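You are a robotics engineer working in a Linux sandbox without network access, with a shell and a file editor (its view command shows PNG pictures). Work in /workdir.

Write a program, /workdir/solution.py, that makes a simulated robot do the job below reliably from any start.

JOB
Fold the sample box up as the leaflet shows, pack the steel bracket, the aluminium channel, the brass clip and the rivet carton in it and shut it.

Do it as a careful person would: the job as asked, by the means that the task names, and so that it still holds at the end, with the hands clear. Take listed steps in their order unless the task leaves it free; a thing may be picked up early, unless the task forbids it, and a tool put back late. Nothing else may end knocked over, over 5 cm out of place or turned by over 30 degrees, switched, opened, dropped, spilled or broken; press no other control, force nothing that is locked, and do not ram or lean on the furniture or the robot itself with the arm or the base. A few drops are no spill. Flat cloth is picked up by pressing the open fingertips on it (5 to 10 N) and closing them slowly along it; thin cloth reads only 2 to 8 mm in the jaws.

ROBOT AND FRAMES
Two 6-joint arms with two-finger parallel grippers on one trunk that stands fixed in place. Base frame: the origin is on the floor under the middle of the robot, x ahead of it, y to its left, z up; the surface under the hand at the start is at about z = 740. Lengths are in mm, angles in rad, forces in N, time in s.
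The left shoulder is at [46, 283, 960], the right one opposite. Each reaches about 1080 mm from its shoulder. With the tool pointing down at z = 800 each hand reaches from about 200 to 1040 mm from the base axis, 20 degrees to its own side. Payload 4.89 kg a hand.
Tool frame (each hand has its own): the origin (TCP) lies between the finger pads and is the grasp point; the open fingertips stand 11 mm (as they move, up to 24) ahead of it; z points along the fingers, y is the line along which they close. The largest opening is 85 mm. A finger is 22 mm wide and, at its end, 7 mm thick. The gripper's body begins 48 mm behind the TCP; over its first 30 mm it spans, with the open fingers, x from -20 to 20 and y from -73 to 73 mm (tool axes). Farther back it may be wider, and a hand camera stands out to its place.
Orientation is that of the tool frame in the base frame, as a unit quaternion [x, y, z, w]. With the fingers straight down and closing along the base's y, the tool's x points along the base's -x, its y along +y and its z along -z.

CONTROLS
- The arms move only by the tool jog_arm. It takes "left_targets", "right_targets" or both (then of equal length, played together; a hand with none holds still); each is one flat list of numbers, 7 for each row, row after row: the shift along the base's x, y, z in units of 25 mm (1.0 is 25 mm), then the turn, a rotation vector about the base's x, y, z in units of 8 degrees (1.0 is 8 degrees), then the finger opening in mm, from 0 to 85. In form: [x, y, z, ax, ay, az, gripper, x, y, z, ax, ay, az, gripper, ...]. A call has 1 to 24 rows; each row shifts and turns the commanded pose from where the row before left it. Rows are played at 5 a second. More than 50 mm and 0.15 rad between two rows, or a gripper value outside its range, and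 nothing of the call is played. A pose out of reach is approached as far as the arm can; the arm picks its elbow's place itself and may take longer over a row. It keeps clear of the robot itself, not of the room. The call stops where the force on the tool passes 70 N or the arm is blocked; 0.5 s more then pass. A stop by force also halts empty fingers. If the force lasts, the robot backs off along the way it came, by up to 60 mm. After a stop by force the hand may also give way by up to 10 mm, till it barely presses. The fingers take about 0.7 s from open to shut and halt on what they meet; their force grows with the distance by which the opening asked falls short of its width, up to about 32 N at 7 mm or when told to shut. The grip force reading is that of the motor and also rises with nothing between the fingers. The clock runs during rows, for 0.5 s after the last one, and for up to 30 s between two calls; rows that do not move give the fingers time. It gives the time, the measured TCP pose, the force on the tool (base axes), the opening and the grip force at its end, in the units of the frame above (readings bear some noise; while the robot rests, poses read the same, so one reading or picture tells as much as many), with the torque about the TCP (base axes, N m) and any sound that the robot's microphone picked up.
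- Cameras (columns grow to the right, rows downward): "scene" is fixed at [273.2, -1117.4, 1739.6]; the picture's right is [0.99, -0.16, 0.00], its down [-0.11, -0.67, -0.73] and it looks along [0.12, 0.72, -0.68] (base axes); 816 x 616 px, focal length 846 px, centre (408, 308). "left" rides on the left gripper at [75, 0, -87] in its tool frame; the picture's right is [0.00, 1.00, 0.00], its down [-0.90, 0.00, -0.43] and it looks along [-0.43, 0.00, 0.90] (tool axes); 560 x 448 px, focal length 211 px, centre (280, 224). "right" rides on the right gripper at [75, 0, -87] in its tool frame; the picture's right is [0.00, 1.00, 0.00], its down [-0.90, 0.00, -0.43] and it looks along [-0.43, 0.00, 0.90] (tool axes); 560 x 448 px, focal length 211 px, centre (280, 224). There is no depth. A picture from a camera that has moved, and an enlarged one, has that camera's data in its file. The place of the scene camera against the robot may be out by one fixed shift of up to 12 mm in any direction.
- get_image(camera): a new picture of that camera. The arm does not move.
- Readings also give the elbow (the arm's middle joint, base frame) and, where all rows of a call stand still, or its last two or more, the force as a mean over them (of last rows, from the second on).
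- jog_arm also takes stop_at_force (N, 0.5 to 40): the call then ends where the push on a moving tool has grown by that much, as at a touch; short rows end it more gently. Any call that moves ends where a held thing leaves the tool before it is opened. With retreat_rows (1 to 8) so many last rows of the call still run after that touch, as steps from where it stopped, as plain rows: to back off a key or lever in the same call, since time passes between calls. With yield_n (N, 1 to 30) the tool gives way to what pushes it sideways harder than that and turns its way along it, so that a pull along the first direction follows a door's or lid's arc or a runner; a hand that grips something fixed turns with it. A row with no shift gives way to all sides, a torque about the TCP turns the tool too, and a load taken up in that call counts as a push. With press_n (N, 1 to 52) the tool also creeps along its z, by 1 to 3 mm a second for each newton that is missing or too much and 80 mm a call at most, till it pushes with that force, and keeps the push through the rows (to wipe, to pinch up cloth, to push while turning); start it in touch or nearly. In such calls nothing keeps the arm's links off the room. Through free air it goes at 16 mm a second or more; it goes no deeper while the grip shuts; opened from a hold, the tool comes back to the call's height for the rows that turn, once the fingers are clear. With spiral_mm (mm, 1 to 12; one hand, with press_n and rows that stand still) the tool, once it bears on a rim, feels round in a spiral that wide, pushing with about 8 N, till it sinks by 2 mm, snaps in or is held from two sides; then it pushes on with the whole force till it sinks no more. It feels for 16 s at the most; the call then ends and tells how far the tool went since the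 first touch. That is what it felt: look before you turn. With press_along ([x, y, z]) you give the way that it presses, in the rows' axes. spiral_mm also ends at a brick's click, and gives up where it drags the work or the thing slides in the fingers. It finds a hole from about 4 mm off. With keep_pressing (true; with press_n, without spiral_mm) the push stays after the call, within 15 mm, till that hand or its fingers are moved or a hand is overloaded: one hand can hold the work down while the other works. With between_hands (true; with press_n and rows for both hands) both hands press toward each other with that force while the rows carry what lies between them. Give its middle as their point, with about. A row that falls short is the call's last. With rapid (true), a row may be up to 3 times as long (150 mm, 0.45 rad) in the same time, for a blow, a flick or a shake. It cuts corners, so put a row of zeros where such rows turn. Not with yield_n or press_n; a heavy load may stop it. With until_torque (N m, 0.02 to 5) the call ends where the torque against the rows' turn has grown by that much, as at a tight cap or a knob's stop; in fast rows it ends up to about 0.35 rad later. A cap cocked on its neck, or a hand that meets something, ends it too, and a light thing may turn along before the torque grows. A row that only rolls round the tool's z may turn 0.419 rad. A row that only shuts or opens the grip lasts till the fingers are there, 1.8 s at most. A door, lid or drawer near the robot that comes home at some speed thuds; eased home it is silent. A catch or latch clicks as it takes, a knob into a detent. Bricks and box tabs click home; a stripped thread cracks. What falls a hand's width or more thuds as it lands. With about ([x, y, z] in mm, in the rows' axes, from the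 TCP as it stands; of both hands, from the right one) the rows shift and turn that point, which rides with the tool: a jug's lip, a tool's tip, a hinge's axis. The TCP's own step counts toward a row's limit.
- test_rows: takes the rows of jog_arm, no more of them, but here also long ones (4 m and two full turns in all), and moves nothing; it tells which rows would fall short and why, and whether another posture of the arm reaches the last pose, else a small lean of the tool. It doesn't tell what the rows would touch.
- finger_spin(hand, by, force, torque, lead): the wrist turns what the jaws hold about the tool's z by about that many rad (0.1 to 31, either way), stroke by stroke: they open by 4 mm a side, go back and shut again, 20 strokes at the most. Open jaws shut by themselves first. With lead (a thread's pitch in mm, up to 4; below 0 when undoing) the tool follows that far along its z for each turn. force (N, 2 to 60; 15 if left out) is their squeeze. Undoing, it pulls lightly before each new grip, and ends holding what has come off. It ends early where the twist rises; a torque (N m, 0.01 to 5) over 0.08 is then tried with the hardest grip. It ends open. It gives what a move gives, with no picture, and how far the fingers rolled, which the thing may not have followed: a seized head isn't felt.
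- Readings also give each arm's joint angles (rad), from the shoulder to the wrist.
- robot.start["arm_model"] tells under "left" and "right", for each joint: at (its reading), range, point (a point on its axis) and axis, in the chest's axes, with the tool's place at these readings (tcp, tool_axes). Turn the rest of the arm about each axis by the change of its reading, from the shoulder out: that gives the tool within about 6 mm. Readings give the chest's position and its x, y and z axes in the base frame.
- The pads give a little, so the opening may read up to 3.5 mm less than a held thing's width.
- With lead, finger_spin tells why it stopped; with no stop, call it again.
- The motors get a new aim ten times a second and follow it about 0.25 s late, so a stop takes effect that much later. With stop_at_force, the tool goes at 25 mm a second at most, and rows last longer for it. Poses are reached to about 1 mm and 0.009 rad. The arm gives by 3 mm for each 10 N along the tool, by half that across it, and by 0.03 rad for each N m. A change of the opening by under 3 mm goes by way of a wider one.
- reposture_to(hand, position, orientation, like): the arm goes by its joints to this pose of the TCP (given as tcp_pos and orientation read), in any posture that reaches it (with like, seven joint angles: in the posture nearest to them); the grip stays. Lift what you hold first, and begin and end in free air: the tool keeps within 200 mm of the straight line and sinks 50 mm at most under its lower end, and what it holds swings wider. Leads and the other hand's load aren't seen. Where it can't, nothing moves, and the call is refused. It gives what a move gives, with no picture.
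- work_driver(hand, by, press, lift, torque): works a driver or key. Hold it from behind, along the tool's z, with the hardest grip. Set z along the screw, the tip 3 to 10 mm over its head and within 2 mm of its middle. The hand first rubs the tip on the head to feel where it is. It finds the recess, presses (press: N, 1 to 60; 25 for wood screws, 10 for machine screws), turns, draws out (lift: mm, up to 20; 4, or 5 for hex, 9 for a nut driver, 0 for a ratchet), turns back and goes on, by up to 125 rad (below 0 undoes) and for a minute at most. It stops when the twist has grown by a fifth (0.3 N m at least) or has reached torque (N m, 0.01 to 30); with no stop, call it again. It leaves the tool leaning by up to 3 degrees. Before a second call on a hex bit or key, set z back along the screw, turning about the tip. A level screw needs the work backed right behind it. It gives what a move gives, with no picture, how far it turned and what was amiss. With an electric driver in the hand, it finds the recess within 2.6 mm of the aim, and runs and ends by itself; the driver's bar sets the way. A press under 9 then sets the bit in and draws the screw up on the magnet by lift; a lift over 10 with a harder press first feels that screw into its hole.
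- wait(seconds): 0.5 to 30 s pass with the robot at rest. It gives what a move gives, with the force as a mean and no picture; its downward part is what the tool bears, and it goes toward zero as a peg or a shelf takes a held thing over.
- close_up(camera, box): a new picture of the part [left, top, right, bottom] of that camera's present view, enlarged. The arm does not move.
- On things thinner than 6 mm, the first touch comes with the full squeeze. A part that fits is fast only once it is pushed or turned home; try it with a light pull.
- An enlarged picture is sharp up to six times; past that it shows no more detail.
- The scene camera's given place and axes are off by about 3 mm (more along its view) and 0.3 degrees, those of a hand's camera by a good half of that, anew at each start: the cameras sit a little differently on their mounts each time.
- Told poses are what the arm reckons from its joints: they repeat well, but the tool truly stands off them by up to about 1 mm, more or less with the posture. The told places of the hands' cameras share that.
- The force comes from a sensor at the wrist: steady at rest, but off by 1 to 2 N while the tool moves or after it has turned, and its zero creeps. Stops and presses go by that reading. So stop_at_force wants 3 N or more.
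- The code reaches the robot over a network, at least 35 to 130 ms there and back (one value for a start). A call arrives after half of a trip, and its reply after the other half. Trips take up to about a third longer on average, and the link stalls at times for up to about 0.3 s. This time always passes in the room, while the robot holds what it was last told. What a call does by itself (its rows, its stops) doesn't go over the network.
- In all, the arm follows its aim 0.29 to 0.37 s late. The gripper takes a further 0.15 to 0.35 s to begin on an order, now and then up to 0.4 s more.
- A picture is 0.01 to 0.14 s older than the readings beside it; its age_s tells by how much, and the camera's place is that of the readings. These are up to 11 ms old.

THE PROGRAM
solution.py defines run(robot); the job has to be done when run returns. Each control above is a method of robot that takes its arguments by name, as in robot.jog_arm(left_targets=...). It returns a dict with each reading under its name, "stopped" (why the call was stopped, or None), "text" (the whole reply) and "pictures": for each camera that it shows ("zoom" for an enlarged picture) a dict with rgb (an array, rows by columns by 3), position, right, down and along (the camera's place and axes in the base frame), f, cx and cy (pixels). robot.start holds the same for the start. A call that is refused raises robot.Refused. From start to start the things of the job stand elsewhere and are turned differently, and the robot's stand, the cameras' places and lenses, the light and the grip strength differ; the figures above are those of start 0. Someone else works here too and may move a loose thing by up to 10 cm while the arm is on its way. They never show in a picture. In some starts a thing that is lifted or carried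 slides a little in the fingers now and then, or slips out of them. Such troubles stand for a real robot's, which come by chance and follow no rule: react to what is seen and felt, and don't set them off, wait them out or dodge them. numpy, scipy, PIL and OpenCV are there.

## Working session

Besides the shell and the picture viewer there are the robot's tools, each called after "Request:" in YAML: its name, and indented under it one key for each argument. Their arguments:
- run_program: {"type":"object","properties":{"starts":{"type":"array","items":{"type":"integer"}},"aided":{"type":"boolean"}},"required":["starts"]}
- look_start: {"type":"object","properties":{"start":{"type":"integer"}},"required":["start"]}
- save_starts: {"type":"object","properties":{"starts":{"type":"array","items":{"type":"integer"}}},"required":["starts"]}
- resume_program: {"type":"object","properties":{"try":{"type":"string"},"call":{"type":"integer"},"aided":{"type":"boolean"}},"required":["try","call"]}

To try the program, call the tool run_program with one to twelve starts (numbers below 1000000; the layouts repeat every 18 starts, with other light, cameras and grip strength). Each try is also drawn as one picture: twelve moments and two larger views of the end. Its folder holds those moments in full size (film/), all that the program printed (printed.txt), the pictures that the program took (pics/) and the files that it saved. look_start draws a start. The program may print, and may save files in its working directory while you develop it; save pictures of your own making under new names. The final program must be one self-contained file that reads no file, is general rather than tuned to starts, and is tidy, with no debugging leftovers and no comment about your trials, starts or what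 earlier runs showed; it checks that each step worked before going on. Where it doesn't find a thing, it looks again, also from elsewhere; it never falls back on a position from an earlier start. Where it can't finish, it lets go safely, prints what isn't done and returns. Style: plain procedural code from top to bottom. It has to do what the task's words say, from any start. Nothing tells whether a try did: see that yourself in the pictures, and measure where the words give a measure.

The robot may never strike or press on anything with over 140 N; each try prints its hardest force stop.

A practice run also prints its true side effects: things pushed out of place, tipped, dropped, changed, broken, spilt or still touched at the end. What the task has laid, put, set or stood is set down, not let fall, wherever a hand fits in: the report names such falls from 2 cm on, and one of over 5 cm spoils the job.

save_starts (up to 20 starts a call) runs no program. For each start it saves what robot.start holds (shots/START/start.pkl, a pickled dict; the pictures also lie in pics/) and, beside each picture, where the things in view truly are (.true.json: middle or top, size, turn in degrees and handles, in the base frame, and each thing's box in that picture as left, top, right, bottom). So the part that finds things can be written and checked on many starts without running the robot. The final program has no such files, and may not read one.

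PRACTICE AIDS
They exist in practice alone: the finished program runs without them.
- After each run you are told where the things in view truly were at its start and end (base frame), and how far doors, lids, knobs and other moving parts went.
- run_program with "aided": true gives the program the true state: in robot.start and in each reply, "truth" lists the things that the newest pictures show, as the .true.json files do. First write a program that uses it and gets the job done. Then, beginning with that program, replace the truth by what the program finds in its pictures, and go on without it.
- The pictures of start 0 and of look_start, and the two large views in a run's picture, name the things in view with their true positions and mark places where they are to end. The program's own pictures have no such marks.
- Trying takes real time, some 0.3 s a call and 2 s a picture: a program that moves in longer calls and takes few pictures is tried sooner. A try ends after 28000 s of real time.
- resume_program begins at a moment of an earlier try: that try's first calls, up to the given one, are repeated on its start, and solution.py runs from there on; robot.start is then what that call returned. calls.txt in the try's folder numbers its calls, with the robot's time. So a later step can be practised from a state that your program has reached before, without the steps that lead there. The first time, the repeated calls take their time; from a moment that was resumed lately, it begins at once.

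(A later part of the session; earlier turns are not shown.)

```bash
cd /workdir && ls && cat main.py
```

```text
__pycache__
blank.npy
cal.py
d.sh
dev.py
dry.py
dry2.py
e1.py
ed.py
fold.py
fold_v1.py
geo.py
lib.py
main.py
mk.sh
mont.py
parts
pics
rect.py
runs
shots
show.py
solution.py
start0
step.sh
sum.sh
t.py
t_conf.py
t_id.py
t_pack.py
t_see.py
tt.py
tt2.py
tt3.py
tv.py
v.sh
"""Fold the sample box as its leaflet shows, pack four things in it and shut it.

Lengths are in mm and angles in degrees. The box frame lies on the table under the middle of the
box's floor: X points to the side wall far from the robot, Y to the front wall and Z up.
"""
import re
from collections import namedtuple
from contextlib import suppress
from functools import partial
from itertools import product
from operator import itemgetter
from types import SimpleNamespace

import cv2
import numpy as np
from scipy.spatial.transform import Rotation

HANDS = ('left', 'right')
SHOULDER = {'left': np.array([60, 420]), 'right': np.array([60, -420])}
REACH = (292, 880)  # level distance of a wrist from its shoulder
NEAREST_X = 240  # keeps a low hand off the robot's stand
TABLE = 740.0
UP = np.array([0, 0, 1.0])
TIP = np.array([0, 0, 24.0])  # shut fingertips in the tool frame
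HOVER = 110
ATTEMPTS = 5

CARD = 3.0  # thickness; the hinges lie halfway up
FLOOR_AHEAD = 74  # from the middle of the flat blank to the middle of the floor
SPLAY = -38  # creasing a side wall bends its ears outward
MAP_ORIGIN = np.array([100, -950])  # the map of the table has one cell for each mm
MAP_SIZE = (900, 1450)


def mirrored(*half):
    return list(half) + [(-x, y) for x, y in reversed(half)]


# Panels of the flat blank: (parent, point on the hinge, way out from the hinge, outline).
PANELS = {
    'floor': (None, None, None, mirrored((81.5, -86.6), (81.5, 86.6))),
    'front wall': ('floor', (0, 86.6), (0, 1), mirrored((83.3, 86.6), (83.3, 134.6))),
    'wall top': ('front wall', (0, 134.6), (0, 1), mirrored((79, 134.6), (79, 141.4))),
    'inner wall': ('wall top', (0, 141.4), (0, 1), mirrored((79, 141.4), (76.5, 189.3))),
    'back wall': ('floor', (0, -86.6), (0, -1), mirrored((81.7, -86.6), (81.7, -134.7))),
    'lid': ('back wall', (0, -134.7), (0, -1), mirrored((78, -134.7), (78, -298))),
    'flap': ('lid', (0, -298), (0, -1), mirrored((72, -298), (61, -338))),
}
SIDES = {'far': 1, 'near': -1}
for side, sign in SIDES.items():
    for part, parent, *shape in (
            ('side', 'floor', (81.5, 0), (1, 0), [(81.5, -84), (130, -84), (130, 84), (81.5, 84)]),
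            ('front ear', side + ' side', (106, 83.5), (0, 1),
             [(84.8, 83.5), (128.3, 83.5), (128.3, 123.5), (118, 143.5), (84.8, 143.5)]),
            ('back ear', side + ' side', (106, -83.5), (0, -1),
             [(84.8, -83.5), (128.3, -83.5), (128.3, -119), (118, -139), (84.8, -139)]),
            ('wing', 'lid', (77.3, -228), (1, 0),
             [(78, -141), (86, -143), (93, -148), (102, -159), (117.5, -186), (117.5, -276), (78, -291)])):
        PANELS[f'{side} {part}'] = (parent, *(np.multiply(points, (sign, 1)) for points in shape))

# Each thing is a profile of (across, up) points drawn out to a length. The fingers close across it
# on `width`, and set it down at `slot` in the box.
Thing = namedtuple('Thing', 'length profile red width slot')
THINGS = {
    'steel bracket': Thing(34, mirrored((30, 1), (14, 1), (14, 19)), False, 28, (38, -28)),
    'aluminium channel': Thing(56, mirrored((16, 19), (16, 0)), False, 32, (-31, -33)),
    'brass clip': Thing(30, [(8, 19)] + mirrored((17, 19), (17, 0)), False, 34, (38, 40)),
    'rivet carton': Thing(55, mirrored((18, 0), (18, 19)), True, 36, (-31, 30)),
}

# What is known so far. `aim` holds each hand's commanded (position, turn, opening); `box` holds
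# the box's x, y and yaw in the base frame and the angle of each panel against its parent;
# `handle` is the X at which the flap is taken; `offset` corrects each camera's place.
now = SimpleNamespace(robot=None, reply=None, aim={}, box={}, views=[], bare=None, clicks=0, handle=0,
                      packed=set(), offset=dict.fromkeys(HANDS, (0, 0, 0)))


class Setback(Exception):
    """A step went wrong and may be tried again."""


class GiveUp(Exception):
    """The job cannot be finished."""


# ---------------------------------------------------------------- frames and the box's shape

def cos(angle):
    return np.cos(np.radians(angle))


def sin(angle):
    return np.sin(np.radians(angle))


def spin(angle, axis='z'):
    return Rotation.from_euler(axis, angle, degrees=True)


def to_base(points, box=None):
    box = box or now.box
    return spin(box['yaw']).apply(points) + (box['x'], box['y'], TABLE)


def to_box(points):
    return spin(-now.box['yaw']).apply(np.subtract(points, (now.box['x'], now.box['y'], TABLE)))


def folded(name, points, box=None):
    """Where points of a panel of the flat blank stand in the box frame, as the box is folded."""
    box = box or now.box
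    points = np.array(points, float)
    while name != 'floor':
        parent, hinge, out, _ = PANELS[name]
        out = np.array([*out, 0])
        along = ((points - (*hinge, 0)) @ out)[..., None]
        above = points[..., 2:] - CARD / 2
        c, s = cos(box[name]) - 1, sin(box[name])
        points = points + (along * c - above * s) * out + (along * s + above * c) * UP
        name = parent
    return points


# ---------------------------------------------------------------- moving the hands

def tool(yaw=0, lean=0, toward=0):
    """Fingers down, closing along Y turned by `yaw`, with the wrist leaning `toward` a bearing."""
    tilt = Rotation.from_rotvec(np.radians(lean) * np.array([-sin(toward), cos(toward), 0]))
    return tilt * spin(yaw) * spin(180, 'y')


def reach(opening):
    """How far the fingertips stand ahead of the TCP."""
    return float(np.interp(opening, (0, 20, 40, 60, 85), (24, 23.7, 22, 18.7, 11.5)))


def pose(point, turn, opening=0, at=TIP, rows=1):
    """A waypoint that puts the tool's point `at` on `point` of the box frame, in `rows` at least."""
    return to_base(np.subtract(point, turn.apply(at))), spin(now.box['yaw']) * turn, opening, rows


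def measured(hand):
    return np.array(now.reply[hand + '_tcp_pos']), Rotation.from_quat(now.reply[hand + '_orientation'])


def fingertip(hand, at=TIP):
    position, turn = measured(hand)
    return to_box(position + turn.apply(at))


def force(hand):
    return spin(-now.box['yaw']).apply(now.reply[hand + '_ft_force'])


def raised(hand, height=HOVER, rows=1):
    """The waypoint straight above the hand with its fingertips at `height` at least."""
    position, turn, opening = now.aim[hand]
    short = height - to_box(position + turn.apply(TIP))[2]
    return position + max(short, 0) * UP, turn, opening, rows


def interpolate(paths):
    """Cut the hands' waypoints into rows that are short enough and played together."""
    rows = {hand: [now.aim[hand]] for hand in paths}
    for index in range(max(map(len, paths.values()))):
        count, legs = 1, {}
        for hand, path in paths.items():
            start, start_turn, _ = rows[hand][-1]
            position, turn, opening, least = path[index] if index < len(path) else (*rows[hand][-1], 1)
            shift, twist = position - start, (turn * start_turn.inv()).as_rotvec()
            legs[hand] = start, start_turn, shift, twist, opening
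            count = max(count, least, int(np.ceil(max(np.linalg.norm(shift) / 45, np.linalg.norm(twist) / 0.14))))
        for hand, (start, start_turn, shift, twist, opening) in legs.items():
            rows[hand] += [(start + shift * share, Rotation.from_rotvec(twist * share) * start_turn, opening)
                           for share in np.arange(1, count + 1) / count]
    return {hand: path[1:] for hand, path in rows.items()}


def move(touch=None, **paths):
    """Take the hands through their waypoints. With `touch` (N), end at a touch and tell if there was one."""
    rows = interpolate(paths)
    while any(rows.values()):
        call = {'stop_at_force': touch} if touch else {}
        for hand, path in rows.items():
            call[hand + '_targets'] = targets = []
            for position, turn, opening in path[:24]:
                shift = (position - now.aim[hand][0]) / 25
                twist = np.degrees((turn * now.aim[hand][1].inv()).as_rotvec()) / 8
                targets += map(float, (*shift, *twist, opening))
                now.aim[hand] = position, turn, opening
        now.reply = now.robot.jog_arm(**call)
        now.clicks += ''.join(re.findall('heard:.*', now.reply['text'])).count('click')
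        reason = now.reply['stopped']
        if 'out of reach' in now.reply['text']:
            short = max(np.linalg.norm(measured(hand)[0] - now.aim[hand][0]) for hand in rows)
            now.aim = {hand: (*measured(hand), now.aim[hand][2]) for hand in HANDS}
            raise Setback(f'a hand fell short by {short:.0f} mm')
        if not reason:
            rows = {hand: path[24:] for hand, path in rows.items()}
            continue
        # A stop resets the aim of both hands, so a hand that was pressing has to be told again.
        row = re.search(r'in row (\d+)', now.reply['text'])
        played = int(row.group(1)) - 1 if row else 24
        rest = {hand: [(*aim, 1) for aim in rows.get(hand, [])[played:] or [now.aim[hand]]] for hand in HANDS}
        now.aim = {hand: (*measured(hand), now.aim[hand][2]) for hand in HANDS}
        if 'left the tool' in reason:
            rows = interpolate(rest)
        elif touch and 'as was asked' in reason:
            return True
        else:
            raise Setback(reason)
    return False


def wait(seconds):
    now.reply = now.robot.wait(seconds=seconds)


# ---------------------------------------------------------------- seeing

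def square(size):
    return np.ones((size, size), np.uint8)


def look(camera):
    """Take a picture, lay it on the map of the table and sort its cells into table, card and other."""
    picture = now.robot.get_image(camera=camera)['pictures'][camera]
    level = np.log(cv2.GaussianBlur(picture['rgb'].astype(np.float32), (0, 0), 0.7) + 4)
    tint = level[..., ::2] - level[..., 1:2]
    green = np.array([-0.22, -0.15])
    for spread in (0.16, 0.1, 0.08):
        alike = np.linalg.norm(tint - green, axis=2) < spread
        green = np.median(tint[alike], axis=0) if alike.mean() > 0.01 else green
    tint = (tint - green).astype(np.float32)
    brownness, offness, light = tint @ (2.15, -0.79), tint @ (0.34, 0.94), level.mean(axis=2)
    shade = np.clip(np.log(110) - light, 0, 1)  # card looks yellower in the shade
    odd = (offness > 0.11) | (offness < -0.11 - 0.2 * shade) | (brownness < -0.5) | (brownness > 1.5 + 0.4 * shade)
    evidence = np.clip((brownness - 0.5) * 4, -1, 1) * ~odd

    row, column = np.indices(evidence.shape)
    fingers = (row > picture['cy'] + 0.05 * picture['f']) & (level.max(axis=2) < np.log(45))
    clear = cv2.dilate(fingers.astype(np.uint8), square(25)) == 0

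    eye = picture['position'] + measured(camera)[1].apply(now.offset[camera]) - (*MAP_ORIGIN, TABLE)
    lens = np.array([[picture['f'], 0, picture['cx'] - 0.5], [0, picture['f'], picture['cy'] - 0.5], [0, 0, 1]])
    axes = np.array([picture['right'], picture['down'], picture['along']])
    rays = np.dstack([column, row, np.ones_like(row)]) @ np.linalg.inv(lens).T @ axes
    clear &= rays[..., 2] < -0.4 * np.linalg.norm(rays, axis=2)
    to_picture = lens @ axes @ np.column_stack([(1, 0, 0), (0, 1, 0), -eye])

    def laid(image):
        return cv2.warpPerspective(image.astype(np.float32), to_picture, MAP_SIZE,
                                   flags=cv2.INTER_LINEAR | cv2.WARP_INVERSE_MAP)

    return SimpleNamespace(eye=eye, seen=laid(clear) > 0.99, card=laid(evidence * clear), odd=laid(odd) > 0.5,
                           tint=laid(tint), light=laid(light))


def cast(view, points):
    """The map cells in front of which the view sees points of the base frame."""
    points = points - (*MAP_ORIGIN, TABLE)
    depth = np.maximum(view.eye[2] - points[..., 2:], 20)
    return view.eye[:2] + (points[..., :2] - view.eye[:2]) * view.eye[2] / depth


def corners(box):
    return [to_base(folded(name, [(*point, z) for point in panel[3] for z in (0, CARD)], box), box)
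            for name, panel in PANELS.items()]


def silhouette(view, faces, corner=(0, 0), size=MAP_SIZE):
    """The cells of the map, or of a window on it, that convex faces hide from the view."""
    mask = np.zeros(size[::-1], np.uint8)
    for points in faces:
        cells = np.round((cast(view, points) - corner) * 16).astype(np.int32)
        cv2.fillConvexPoly(mask, cv2.convexHull(cells), 1, shift=4)
    return mask


def box_cells(view, margin):
    return cv2.dilate(silhouette(view, corners(now.box)), square(2 * margin + 1)) > 0


def match(views, box):
    """How much more card than table the views show where the box would be."""
    panels = corners(box)
    masks = [silhouette(view, panels) for view in views]
    return sum(cv2.mean(view.card, mask)[0] * cv2.countNonZero(mask) for view, mask in zip(views, masks))


def climb(score, state, changes, steps):
    """Apply the changes to the state, in ever smaller steps, for as long as its score rises."""
    best = score(state)
    for step in steps:
        improved = True
        while improved:
            improved = False
            for change in changes:
                for size in (step, -step):
                    trial = {**state, **{key: state[key] + size * share for key, share in change.items()}}
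                    result = score(trial)
                    if result > best + 1:
                        state, best, improved = trial, result, True
                        break
    return state


def fit(views, box, angles=()):
    """Shift and turn the box, and bend the named panels, till it matches the views best."""
    changes = [{'x': 1}, {'y': 1}, {'yaw': 0.3}, {'yaw': 0.3, 'x': -0.6}] + [{name: 1} for name in angles]
    return climb(lambda trial: match(views, trial), box, changes, (16, 4, 1.5, 0.5))


def moved_by(box):
    """How far the two ends of the blank lie, at the most, from where they are taken to be."""
    ends = [(0, 140, 0), (0, -300, 0)]
    return np.linalg.norm(to_base(ends, box) - to_base(ends), axis=1).max()


def find_blank(views):
    """The pose of the flat blank, from the largest patch of card."""
    card = cv2.morphologyEx(np.uint8(sum(view.card for view in views) > 0.5), cv2.MORPH_OPEN, square(9))
    card = cv2.morphologyEx(card, cv2.MORPH_CLOSE, square(9))
    patches = cv2.findContours(card, cv2.RETR_EXTERNAL, cv2.CHAIN_APPROX_SIMPLE)[0]
    if not patches:
        return now.box
    middle, size, angle = cv2.minAreaRect(max(patches, key=cv2.contourArea))
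    x, y = middle + MAP_ORIGIN
    yaw = (angle + (90 if size[0] > size[1] else 0) + 90) % 180 - 90
    guesses = [{**now.box, 'x': x - FLOOR_AHEAD * sin(a), 'y': y + FLOOR_AHEAD * cos(a), 'yaw': a}
               for a in (yaw, yaw - np.copysign(180, yaw))]
< truncated lines 369-756 >
..., 6)])
    move(left=[astride(30, 8, 89, 2), astride(24, 9, 89, 2), astride(18, 11, 89, 2), astride(12, 14, 89, 2),
               astride(3, 18, 84.5, 2), astride(3, 26, 84.5, 4)])
    move(left=[astride(3, 15, 84.5, 2), astride(3, 6, 84.5, 6), astride(7, 6, 86.5, 4), astride(7, 2.5, 86.5, 4)])
    move(left=[astride(24, 10, 95, 4), astride(24, 62, 95), astride(0, 62, 81, 4)])
    move(left=[astride(0, 42, 81, 3), astride(0, 37, 81, 3)])
    move(left=[raised('left', rows=3)])
    now.box.update({'front wall': 90, 'wall top': 90, 'inner wall': 90, 'far side': 90, 'near side': 90})
    if now.clicks < 2:
        survey('front wall', 'wall top', 'inner wall')
        return False
    survey('front wall')
    return now.box['front wall'] > 75


def on_flap(angle, opening=0, away=0, rows=1):
    """The waypoint with the lower finger under the flap, while the back wall and lid stand at `angle`."""
    point = spin(-angle, 'x').apply((0, -229 - opening / 15 - away, 7.5 if opening else 11)) + (now.handle, -86.6, 1.5)
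    return pose(point, tool(0, 50 - 0.85 * angle, -90), opening, (0, -opening / 2, reach(opening)), rows)


def lid_slope():
    end = folded('lid', (0, -298, 1.5))
    return np.degrees(np.arctan2(max(end[2] - 1.5, 0), -86.6 - end[1]))


def grip_flap():
    """Pinch the flap, after turning it up just enough for a handle if it lies flat; return the lid's slope."""
    wrist = to_base((0, -450, 0))[:2]
    cramped = np.linalg.norm(wrist - SHOULDER['right']) < REACH[0] + 10 or to_base((0, -340, 0))[0] < 390
    now.handle = 48 if cramped else 0
    if now.box['flap'] < 10:
        give = pry('right', 'flap', 40, (now.handle, -190), tool(0, 32, 90), press=13, push=17)
        push_up('flap', 40, give, 65)
        move(right=[beside('right', 'flap', 50, 25)])
        now.box['flap'] = 30
        survey()
    angle = lid_slope()
    move(right=[pose((now.handle, -370, 220), tool(0, 25, -90), 46), on_flap(angle + 15, 46, 50)])
    confirm_box()
    move(right=[on_flap(angle, 46, 50, 4)])
    move(right=[on_flap(angle, 46, rows=4)] + [on_flap(angle, opening) for opening in range(42, 5, -4)])
    move(right=[on_flap(angle, rows=5)])
    if now.reply['right_opening'] < 0.6:
        now.box['flap'] = 0
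        raise Setback('the fingers missed the flap')
    return angle


def release_flap(angle):
    position, turn, _, _ = on_flap(angle)
    move(right=[on_flap(angle), (position, turn, 16, 4), (position - turn.apply(40 * UP), turn, 24, 3)])
    move(right=[raised('right', 220)])


def hold_side_wall():
    lean = tool(0, 45, 90)
    move(left=[pose((-81.5, 20, HOVER), lean), pose((-81.5, 20, 57), lean), pose((-81.5, 20, 41), lean, rows=3)])


def raise_back():
    """Swing the back wall up against the ears, then ease it back so that the lid's wings can be creased."""
    start = grip_flap()
    hold_side_wall()
    move(right=[on_flap(angle) for angle in np.linspace(start + 3, 104, 16)])
    wait(1)
    move(right=[on_flap(angle) for angle in np.linspace(98, 5, 16)])
    release_flap(18)
    now.box.update({'back wall': 15, 'lid': 0})
    survey('back wall', 'lid')
    return lid_slope() > 5


def fold_wing(side):
    """Stand one of the lid's wings up."""
    sign, name = SIDES[side], side + ' wing'
    give = pry('right', name, 40.2, (-42 * sign, -222), tool(0, 37, 90 + 15 * sign), press=14, push=17)
    push_up(name, 40.2, give)
    crease(name, give, 28, 174, 2)
    now.box[name] = 95
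    survey(name, 'back wall', 'lid')
    return now.box[name] > 75


def fold_flap():
    """Crease the flap only so far that it will still spring against the front wall and hold the lid."""
    spot, lean = (now.handle, -190), tool(0, 30, 90)
    pin('right', 'flap', 46, spot, lean)
    move(left=[pose((*spot, CARD - 10), lean, rows=4)])
    push_up('flap', 40, -2)
    crease('flap', -2, 28, 100, 1)
    now.box['flap'] = 53
    survey('flap', 'back wall', 'lid')
    return now.box['flap'] > 40


# ---------------------------------------------------------------- packing

def look_down(spot, height, turn=tool()):
    """Hold the left hand over a spot of the box frame and return its camera's view."""
    lookout = pose((*spot[:2], height), turn, 85, rows=2)
    travel = max(height, fingertip('left')[2])
    move(left=[raised('left', travel), pose((*spot[:2], travel), turn, 85), lookout, lookout])
    return look('left')


def leaning(yaw, pitch, roll=0):
    return tool(yaw) * spin(pitch, 'y') * spin(roll, 'x')


def grasp_for(place):
    """The yaw of a grasp, and the least pitch and roll that keep the wrist in reach and the hand off anything big."""
    yaw = (place['yaw'] - now.box['yaw'] + 90) % 180 - 90
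    big = cv2.morphologyEx(np.uint8(table_top() & ~now.bare), cv2.MORPH_OPEN, square(81))
    room = distance_inside(big == 0)

    def cost(grasp):
        parts = leaning(*grasp).apply([(0, 0, -266), (100, 0, -122), (-100, 0, -122)])
        wrist, *cameras = to_base(spot_of(place) + parts)[:, :2]
        stretch = np.linalg.norm(wrist - SHOULDER['left'])
        strain = max(REACH[0] + 5 - stretch, stretch - REACH[1], 0)
        crowding = np.maximum(25 - lookup(room, cameras), 0).sum()
        return (grasp[1] / 10) ** 2 + (grasp[2] / 4) ** 2 + strain + crowding / 6

    return min(product([yaw], range(-20, 21, 2), range(-20, 21, 2)), key=cost)


def hover_over(name):
    """Search for a thing and bring the left hand right over it; return the thing's pose."""
    for x, y in ((420, 250), (600, 250), (now.box['x'] + 40, 30), (360, 100), (360, 380), (680, 330)):
        place = sight(look_down(to_box((x, now.box['y'] + y, TABLE)), 280)).get(name)
        for _ in range(4):
            if place is None:
                break
            spot = spot_of(place)
            place = sight(look_down(spot, HOVER, leaning(*grasp_for(place)))).get(name)
            if place and np.linalg.norm(spot_of(place) - spot) < 8:
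                return place
    raise Setback(f'the {name} is not to be seen')


def pack(name):
    """Take a thing and carry it in over the front wall, so that it passes over nothing that is packed."""
    thing = THINGS[name]
    place = hover_over(name)
    spot, (yaw, pitch, roll) = spot_of(place), grasp_for(place)
    taking, placing = leaning(yaw, pitch, roll), leaning(0, pitch)
    wide, tight = thing.width + 16, thing.width - 12
    low = 5 + 11 * sin(abs(pitch)) + 25 * sin(abs(roll))

    def over(point, z, turn, opening, rows=1):
        return pose((*point[:2], z), turn, opening, (0, 0, reach(thing.width)), rows)

    def carry(*path, touch=None):
        move(left=path, touch=touch)
        if now.reply['left_opening'] < tight + 2:
            raise Setback(f'the {name} is not in the fingers')

    move(left=[over(spot, HOVER, taking, wide, 3), over(spot, 55, taking, wide, 3)])
    if move(left=[over(spot, low, taking, wide)], touch=8) and fingertip('left')[2] > low + 4:
        raise Setback(f'the fingers do not fit round the {name}')
    carry(over(spot, low, taking, tight, 6))
    carry(over(spot, low + 68, taking, tight, 4))
    carry(over((thing.slot[0], 130), low + 68, placing, tight), over(thing.slot, low + 68, placing, tight))
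    carry(over(thing.slot, low + 21, placing, tight, 3))
    carry(over(thing.slot, low + CARD - 1, placing, tight), touch=6)
    position, turn, _ = now.aim['left']
    move(left=[(position, turn, thing.width + 8, 5), (position + 70 * UP, turn, thing.width + 8, 4)])
    look_inside()
    return name in now.packed


def look_inside():
    """Note which things are at their places in the box."""
    view = look_down((40, 0), HOVER + 15)
    grid = np.mgrid[-10:11:2, -10:11:2, 12:13].reshape(3, -1).T
    places = sight(view)
    now.packed = set()
    for name, thing in THINGS.items():
        covered = lookup(view.odd, MAP_ORIGIN + cast(view, to_base(grid + (*thing.slot, 0)))).mean() > 0.25
        if covered or name in places and np.linalg.norm(spot_of(places[name])[:2] - thing.slot) < 15:
            now.packed.add(name)


def check_contents():
    """Make sure that all four things are in the box, and fetch any that is not."""
    look_inside()
    return all(name in now.packed or pack(name) for name in THINGS)


# ---------------------------------------------------------------- shutting

def behind(angle, radius, opening=55, rows=1):
    """The waypoint with the upper fingertip behind the back wall and lid while they stand at `angle`."""
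    point = (0, -86.6 - radius * cos(angle) - 1.5 * sin(angle), 1.5 + radius * sin(angle))
    return pose(point, tool(0, 58, -90), opening, (0, opening / 2 + 3, reach(opening)), rows)


def cupping(gape, rows=1):
    """The waypoint with one finger holding the back wall upright and the other bearing the lid down to `gape`."""
    y, z = 50 * cos(gape) - 1.5 * sin(gape), 50 * sin(gape) + 1.5 * cos(gape)
    lean = min(58, np.degrees(np.arccos((y + 1.5) / 57)))
    return pose((0, y - 85.1, z + 49.6), tool(0, lean, -90), 55, (0, 29.5, reach(55)), rows)


def at_front(y, z, lean=35, rows=1):
    """The waypoint with the shut fingers reaching in from beyond the front wall."""
    return pose((0, y, z), tool(0, lean, 90), at=TIP + (0, -4, 0), rows=rows)


def lower_lid():
    """Raise the lid from behind, crease it while the box is held down, and bring it nearly shut."""
    move(right=[pose((0, -370, 220), tool(0, 30, -90))])
    confirm_box()
    hold_side_wall()
    move(right=[behind(25, 290, 0), behind(2.5, 260, 0), behind(3.5, 188, 0, 5)])
    move(right=[behind(angle, 188, 0, 2) for angle in (12, 21, 30)])
    move(right=[behind(40, 185), behind(50, 180), behind(60, 175), behind(70, 160), behind(76, 135), behind(82, 110),
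                behind(88, 100)])
    move(right=[cupping(gape) for gape in (90, 80, 70, 62, 55)])
    move(right=[cupping(70), cupping(90)] + [behind(angle, 100) for angle in (75, 60, 45)])
    move(left=[raised('left', 80, 3), pose((-70, 115, 70), tool(0, 58, 90)), at_front(105, 38, 58),
               at_front(88.5, 36, 58, 3)])
    move(right=[behind(angle, 100) for angle in (55, 65, 75, 85)])
    move(right=[cupping(gape) for gape in (90, 80, 70, 62, 55, 48, 41, 34, 27, 21, 16)])
    move(left=[at_front(125, 36, 58, 2)])


def tuck_flap():
    """Push the flap in under the lid, and lower the lid till the front wall has caught it."""
    move(left=[at_front(125, 90, rows=3)], right=[cupping(16)])
    move(left=[at_front(99, 84), at_front(86, 72, rows=2), at_front(69, 68, rows=3)])
    move(left=[at_front(71, 58, rows=3), at_front(75, 57, rows=4)], right=[cupping(11), cupping(5.5)])
    move(left=[at_front(90, 60, rows=2), at_front(95, 100)])


def flap_is_tucked():
    views = [look_down((40, 50), HOVER + 20)]
    inside, outside = (match(views, fit(views, {**now.box, 'back wall': 90, 'lid': 83, 'flap': flap}))
                       for flap in (95, 56))
    return inside > outside


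def lid_gape():
    return 180 - now.box['back wall'] - now.box['lid']


def shut():
    """Bring the lid down with its flap behind the front wall, press it flush and see that it stays so."""
    if lid_gape() > 10:
        lower_lid()
        for _ in range(ATTEMPTS):
            tuck_flap()
            if flap_is_tucked():
                break
        else:
            raise Setback('the flap stays outside the front wall')
        move(right=[cupping(3, 2)])
    move(left=[at_front(55, 110), at_front(55, 66, rows=3), at_front(55, 55.5, rows=3)])
    now.box.update(dict.fromkeys(PANELS, 90))
    stand_back()
    wait(30)
    survey('lid', 'back wall', 'flap')
    return abs(lid_gape()) < 8 and now.box['back wall'] > 75


# ---------------------------------------------------------------- the job

# `hands` are the places (X, Y) that are hardest to reach for the left and the right hand;
# `room` lists circles (X, Y, radius) that have to be free of other things.
Step = namedtuple('Step', 'title action arguments hands room')
STEPS = [
    Step('fold up the far side', fold_side, ['far'], [(-90, 150), (146, 0)], [(130, 0, 85)]),
    Step('fold up the near side', fold_side, ['near'], [(90, 150), (-146, 0)], [(-140, 0, 30), (80, 65, 65)]),
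    Step('fold in the far front ear', fold_ear, ['far', 'front'], [(147, 93), (0, -200)], [(120, 105, 72)]),
    Step('fold in the near front ear', fold_ear, ['near', 'front'], [(-147, 93), (0, -200)], [(-120, 105, 72)]),
    Step('fold and lock the front wall', fold_front, [], [(0, 204), (0, -200)], [(0, 195, 36)]),
    Step('fold in the far back ear', fold_ear, ['far', 'back'], [(0, 130), (147, -93)], [(120, -105, 72)]),
    Step('fold in the near back ear', fold_ear, ['near', 'back'], [(0, 130), (-147, -93)], [(-120, -105, 72)]),
    Step('fold up the back wall', raise_back, [], [(0, -57), (0, -354)], [(0, -370, 70)]),
    Step('fold in the far wing', fold_wing, ['far'], [(-83, -67), (134, -228)], [(115, -228, 87)]),
    Step('fold in the near wing', fold_wing, ['near'], [(83, -67), (-134, -228)], [(-128, -228, 30), (75, -155, 65)]),
    Step('fold in the flap', fold_flap, [], [(0, -57), (0, -360)], [(0, -360, 50)]),
    *(Step('pack the ' + name, pack, [name], [(0, 0), (0, -200)], [(0, 45, 125), (0, -45, 125)]) for name in THINGS),
    Step('check the contents', check_contents, [], [(0, 0), (0, -200)], []),
    Step('shut the box', shut, [], [(0, 130), (0, -350)], [(0, -400, 75)]),
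]


def let_go():
    """Set down whatever a hand holds and loosen the fingers."""
    for hand in HANDS:
        position, turn, asked = now.aim[hand]
        opening = now.reply[hand + '_opening']
        if opening > asked + 2:
            move(**{hand: [(position - max(fingertip(hand)[2] - 4, 0) * UP, turn, asked, 1)]}, touch=5)
            move(**{hand: [(*now.aim[hand][:2], min(opening + 12, 85), 5)]})


def carry_out(steps):
    """Do the first of the steps, trying again while it has not worked."""
    step = steps[0]
    for _ in range(ATTEMPTS):
        try:
            make_room(steps)
            if step.action(*step.arguments):
                return
            print(f'Could not {step.title} yet.')
        except Setback as setback:
            print(f'Setback while trying to {step.title}: {setback}')
            let_go()
            survey()
    raise GiveUp(f'could not {step.title}')


def run(robot):
    now.robot, now.reply = robot, robot.start
    now.clicks, now.handle, now.packed, now.offset = 0, 0, set(), dict.fromkeys(HANDS, (0, 0, 0))
    now.aim = {hand: (*measured(hand), 85) for hand in HANDS}
    steps = list(STEPS)
    try:
        find_box()
        survey()
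        calibrate_cameras()
        survey()
        while steps:
            carry_out(steps)
            steps.pop(0)
        print('The box is folded, packed and shut.')
    except (GiveUp, Setback, robot.Refused) as reason:
        print(f'Stopped: {reason}. Not done:', ', '.join(step.title for step in steps))
        with suppress(Setback, robot.Refused):
            let_go()
            stand_back()
```

```bash
cd /workdir && cat dev.py && cat tt.py && ls runs | tail -30 && cat runs/057_start125/printed.txt && ls runs/057_start125/pics
```

```text
"dev wrapper: loads main.py, logs moves and truth"
import sys,inspect,pickle,json,types,traceback,numpy as np
M=types.ModuleType('main');exec(compile(open('/workdir/main.py').read(),'main.py','exec'),M.__dict__)
LOG=open('log.txt','w');T={};A={};SNAP=[];N=[0]
def f(v): return '('+','.join(f'{x:.1f}' for x in v)+')'
def log(*a): print(*a,file=LOG,flush=True)
def where(): return '<'.join(f'{s.function}:{s.lineno}' for s in inspect.stack(0) if s.filename=='main.py' and s.function not in('move','wait','look','run','carry_out','<listcomp>'))
def say(*a): log('SAY',*a);print(*a)
M.print=say
def short(n): return n[11:].replace('left','far').replace('right','near').replace('lid wing','wing').replace('lid flap','flap')
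def truth(r):
    s=''
    for t in r.get('truth',[]):
        T[t['name']]=t
        if 'now' in t and t['name'].startswith('sample box'):
            k=short(t['name'])
            if abs(t['now']-A.get(k,0))>1.2: s+=f" {k}={t['now']:.0f};";A[k]=t['now']
    if s: log('   T',s)
class Robot:
    def __init__(s,r): s.r=r;s.start=r.start;s.Refused=r.Refused
    def __getattr__(s,k):
        def call(**kw):
            r=getattr(s.r,k)(**kw);N[0]+=1
            if k in('jog_arm','wait'):
                t=f"{N[0]} t{r['t']:.0f} {where()}"
                for h in M.HANDS:
                    if k=='wait' or h+'_targets' in kw:
                        R=M.spin(-M.now.box['yaw']);p=np.array(r[h+'_tcp_pos']);tip=p+M.Rotation.from_quat(r[h+'_orientation']).apply(M.TIP)
                        t+=f" {h[0]}{f(M.to_box(tip))} e{f(R.apply(p-M.now.aim[h][0]))} F{f(R.apply(r[h+'_ft_force']))} g{r[h+'_opening']}"
                log(t)
                x=[l for l in r['text'].split('\n') if not l.startswith(('t:','left_','right_','chest','left joints','right joints','stops so far'))]
                if x and 'as was asked' not in r['text']: log('   !',' | '.join(x)[:300])
            elif 'pictures' in r: log(N[0],'pic',kw['camera'],where());truth(r)
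            return r
        return call
chart=M.chart
def chart2():
    chart();b=M.now.box;t=T.get('sample box');s=f"SURVEY {N[0]} box({b['x']:.0f},{b['y']:.0f},{b['yaw']:.1f})"
    if t: s+=f" err({b['x']-t['centre'][0]:.1f},{b['y']-t['centre'][1]:.1f},{(b['yaw']-t['yaw'])%360-180:.1f}) tilt{t['tilt']} "+' '.join(f'{k}:{b[k]:.0f}/{v:.0f}' for k,v in A.items() if abs(b[k]-v)>4)
    else: s+=' '+' '.join(f'{k}:{v:.0f}' for k,v in b.items() if k in M.PANELS and (not SNAP or v!=SNAP[-1]['box'][k]))
    log(s);SNAP.append(dict(n=N[0],box=dict(b),A=dict(A),T=dict(T),clicks=M.now.clicks,offset={h:list(v) for h,v in M.now.offset.items()}));json.dump(SNAP,open('snap.json','w'),default=float)
M.chart=chart2
bp=M.best_place
def best_place(s):
    p=bp(s)
    if p is not None: log('PLAN',f(p))
    return p
M.best_place=best_place
co=M.carry_out
def carry_out(steps): log('STEP',N[0],steps[0].title);co(steps)
M.carry_out=carry_out
def zoom(p=(0,0,20),half=150):
    c=SCENE[0];d=M.to_base(p)-c['position'];z=d@c['along'];u,v=c['cx']+c['f']*(d@c['right'])/z,c['cy']+c['f']*(d@c['down'])/z;k=half*c['f']/z
    M.now.robot.close_up(camera='scene',box=[int(max(0,u-k*1.32)),int(max(0,v-k)),int(min(816,u+k*1.32)),int(min(616,v+k))])
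M.zoom=zoom;SCENE=[None]
def run(robot):
    SCENE[0]=robot.start['pictures']['scene']
    try: M.run(Robot(robot))
    except Exception: print(traceback.format_exc()[-900:])
def resume(robot,folder,call,first,last=None):
    "call: the last jog before a survey's pictures"
    S=json.load(open(f'/workdir/runs/{folder}/snap.json'));snap=([s for s in S if s['n']>=call]+S[-1:])[0]
    SCENE[0]={k:np.array(v) for k,v in json.load(open(f'/workdir/runs/{folder}/pics/000_scene.json')).items()} if __import__('os').path.exists(f'/workdir/runs/{folder}/pics/000_scene.json') else robot.get_image(camera='scene')['pictures']['scene']
    M.STEPS[:]=M.STEPS[first:last]
    def find_box(): M.now.box=snap['box'];M.now.clicks=snap['clicks'];M.now.bare=np.zeros(M.MAP_SIZE[::-1],bool)
    M.find_box=find_box;M.calibrate_cameras=lambda:M.now.offset.update(snap.get('offset',{}))
    try: M.run(Robot(robot))
    except Exception: print(traceback.format_exc()[-900:])
def raw(robot,folder,call,grip,press={}):
    snap=[s for s in json.load(open(f'/workdir/runs/{folder}/snap.json')) if s['n']<=call][-1]
    SCENE[0]={k:np.array(v) for k,v in json.load(open(f'/workdir/runs/{folder}/pics/000_scene.json')).items()}
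    n=M.now;n.robot=Robot(robot);n.reply=robot.start;n.box=snap['box'];n.clicks=snap['clicks'];n.bare=np.zeros(M.MAP_SIZE[::-1],bool)
    n.aim={h:(M.measured(h)[0]-press.get(h,0)*M.UP,M.measured(h)[1],g) for h,g in zip(M.HANDS,grip)}
import main as M,json,glob,numpy as np,cv2
from PIL import Image
def load(f):
    c={k:np.array(v) if isinstance(v,list) else v for k,v in json.load(open(f[:-4]+'.json')).items()};c['rgb']=np.array(Image.open(f).convert('RGB'));return c
def view(f):
    cam=f[:-4].split('_')[-1]
    class R:
        def get_image(s,camera): return {'pictures':{camera:load(f)}}
    M.measured=lambda h:(0,M.spin(0));M.now.robot=R();return M.look(cam)
def surveys(run):
    import re
    L=[l for l in open(f'runs/{run}/log.txt') if re.match(r'\d+ pic',l)];fs=[f for f in sorted(glob.glob(f'runs/{run}/pics/*.png'),key=lambda f:int(f.split('/')[-1].split('_')[0])) if '/000_' not in f][-len(L):]
    P={int(l.split()[0]):f for l,f in zip(L,fs)}
    for s in json.load(open(f'runs/{run}/snap.json')): yield s,[P[s['n']-1],P[s['n']]]
def pics(run):
    import re
    L=[l for l in open(f'runs/{run}/log.txt') if re.match(r'\d+ pic',l)];fs=[f for f in sorted(glob.glob(f'runs/{run}/pics/*.png'),key=lambda f:int(f.split('/')[-1].split('_')[0])) if '/000_' not in f]
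    if len(fs)!=len(L): print('count',len(fs),len(L))
    return [(int(l.split()[0]),l.split()[-1],f) for l,f in zip(L,fs[-len(L):])]
def show(f,c,half=130,k=1.5):
    v=view(f);w=np.s_[int(950+c[1]-half):int(950+c[1]+half),max(0,int(c[0]-100-half)):int(c[0]-100+half)]
    b=np.dstack([v.odd[w]*255,(v.card[w]+1)*127,v.seen[w]*128]).astype(np.uint8).transpose(1,0,2);n=int(260*k)
    return np.hstack([cv2.resize(load(f)['rgb'][60:320,150:410],(n,n),interpolation=cv2.INTER_CUBIC),cv2.resize(b,(n,n))])
048_start27
048_start29
048_start30
048_start31
049_start26
050_start26
051_start29
052_start26
053_start27
054_start27
055_start39
055_start40
055_start43
055_start46
055_start50
055_start51
055_start52
055_start53
056_start40
056_start53
057_start109
057_start110
057_start113
057_start116
057_start119
057_start120
057_start121
057_start125
057_start126
057_start135
Setback while trying to pack the rivet carton: the rivet carton is not to be seen
Setback while trying to pack the rivet carton: the rivet carton is not to be seen
Setback while trying to pack the rivet carton: the rivet carton is not to be seen
Setback while trying to pack the rivet carton: the rivet carton is not to be seen
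Setback while trying to pack the rivet carton: the rivet carton is not to be seen
Stopped: could not pack the rivet carton. Not done: pack the rivet carton, check the contents, shut the box
000_left.json
000_left.png
000_right.json
000_right.png
000_scene.json
000_scene.png
003_left.json
003_left.png
004_right.json
004_right.png
007_left.json
007_left.png
008_right.json
008_right.png
012_left.json
012_left.png
013_right.json
013_right.png
017_left.json
017_left.png
018_right.json
018_right.png
021_left.json
021_left.png
022_right.json
022_right.png
024_left.json
024_left.png
025_right.json
025_right.png
047_left.json
047_left.png
048_right.json
048_right.png
050_left.json
050_left.png
051_right.json
051_right.png
074_left.json
074_left.png
075_right.json
075_right.png
077_left.json
077_left.png
078_right.json
078_right.png
088_left.json
088_left.png
089_right.json
089_right.png
091_left.json
091_left.png
092_right.json
092_right.png
101_left.json
101_left.png
102_right.json
102_right.png
105_left.json
105_left.png
106_right.json
106_right.png
140_left.json
140_left.png
141_right.json
141_right.png
144_left.json
144_left.png
145_right.json
145_right.png
153_left.json
153_left.png
154_right.json
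154_right.png
156_left.json
156_left.png
157_right.json
157_right.png
165_left.json
165_left.png
166_right.json
166_right.png
169_left.json
169_left.png
170_right.json
170_right.png
184_left.json
184_left.png
185_right.json
185_right.png
187_left.json
187_left.png
188_right.json
188_right.png
201_left.json
201_left.png
202_right.json
202_right.png
204_left.json
204_left.png
205_right.json
205_right.png
223_left.json
223_left.png
224_right.json
224_right.png
226_left.json
226_left.png
227_right.json
227_right.png
246_left.json
246_left.png
247_right.json
247_right.png
249_left.json
249_left.png
250_right.json
250_right.png
262_left.json
262_left.png
263_right.json
263_right.png
265_left.json
265_left.png
267_left.json
267_left.png
278_left.json
278_left.png
280_left.json
280_left.png
283_left.json
283_left.png
293_left.json
293_left.png
296_left.json
296_left.png
298_left.json
298_left.png
308_left.json
308_left.png
311_left.json
311_left.png
313_left.json
313_left.png
315_left.json
315_left.png
317_left.json
317_left.png
319_left.json
319_left.png
321_left.json
321_left.png
324_left.json
324_left.png
326_left.json
326_left.png
328_left.json
328_left.png
330_left.json
330_left.png
332_left.json
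332_left.png
333_right.json
333_right.png
335_left.json
335_left.png
337_left.json
337_left.png
340_left.json
340_left.png
342_left.json
342_left.png
344_left.json
344_left.png
346_left.json
346_left.png
348_left.json
348_left.png
350_left.json
350_left.png
352_left.json
352_left.png
355_left.json
355_left.png
357_left.json
357_left.png
358_right.json
358_right.png
360_left.json
360_left.png
362_left.json
362_left.png
364_left.json
364_left.png
366_left.json
366_left.png
368_left.json
368_left.png
370_left.json
370_left.png
373_left.json
373_left.png
375_left.json
375_left.png
377_left.json
377_left.png
379_left.json
379_left.png
381_left.json
381_left.png
382_right.json
382_right.png
384_left.json
384_left.png
386_left.json
386_left.png
388_left.json
388_left.png
391_left.json
391_left.png
393_left.json
393_left.png
395_left.json
395_left.png
397_left.json
397_left.png
399_left.json
399_left.png
401_left.json
401_left.png
403_left.json
403_left.png
405_left.json
405_left.png
406_right.json
406_right.png
408_left.json
408_left.png
411_left.json
411_left.png
413_left.json
413_left.png
415_left.json
415_left.png
417_left.json
417_left.png
419_left.json
419_left.png
421_left.json
421_left.png
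423_left.json
423_left.png
425_left.json
425_left.png
427_left.json
427_left.png
430_left.json
430_left.png
431_right.json
431_right.png
```

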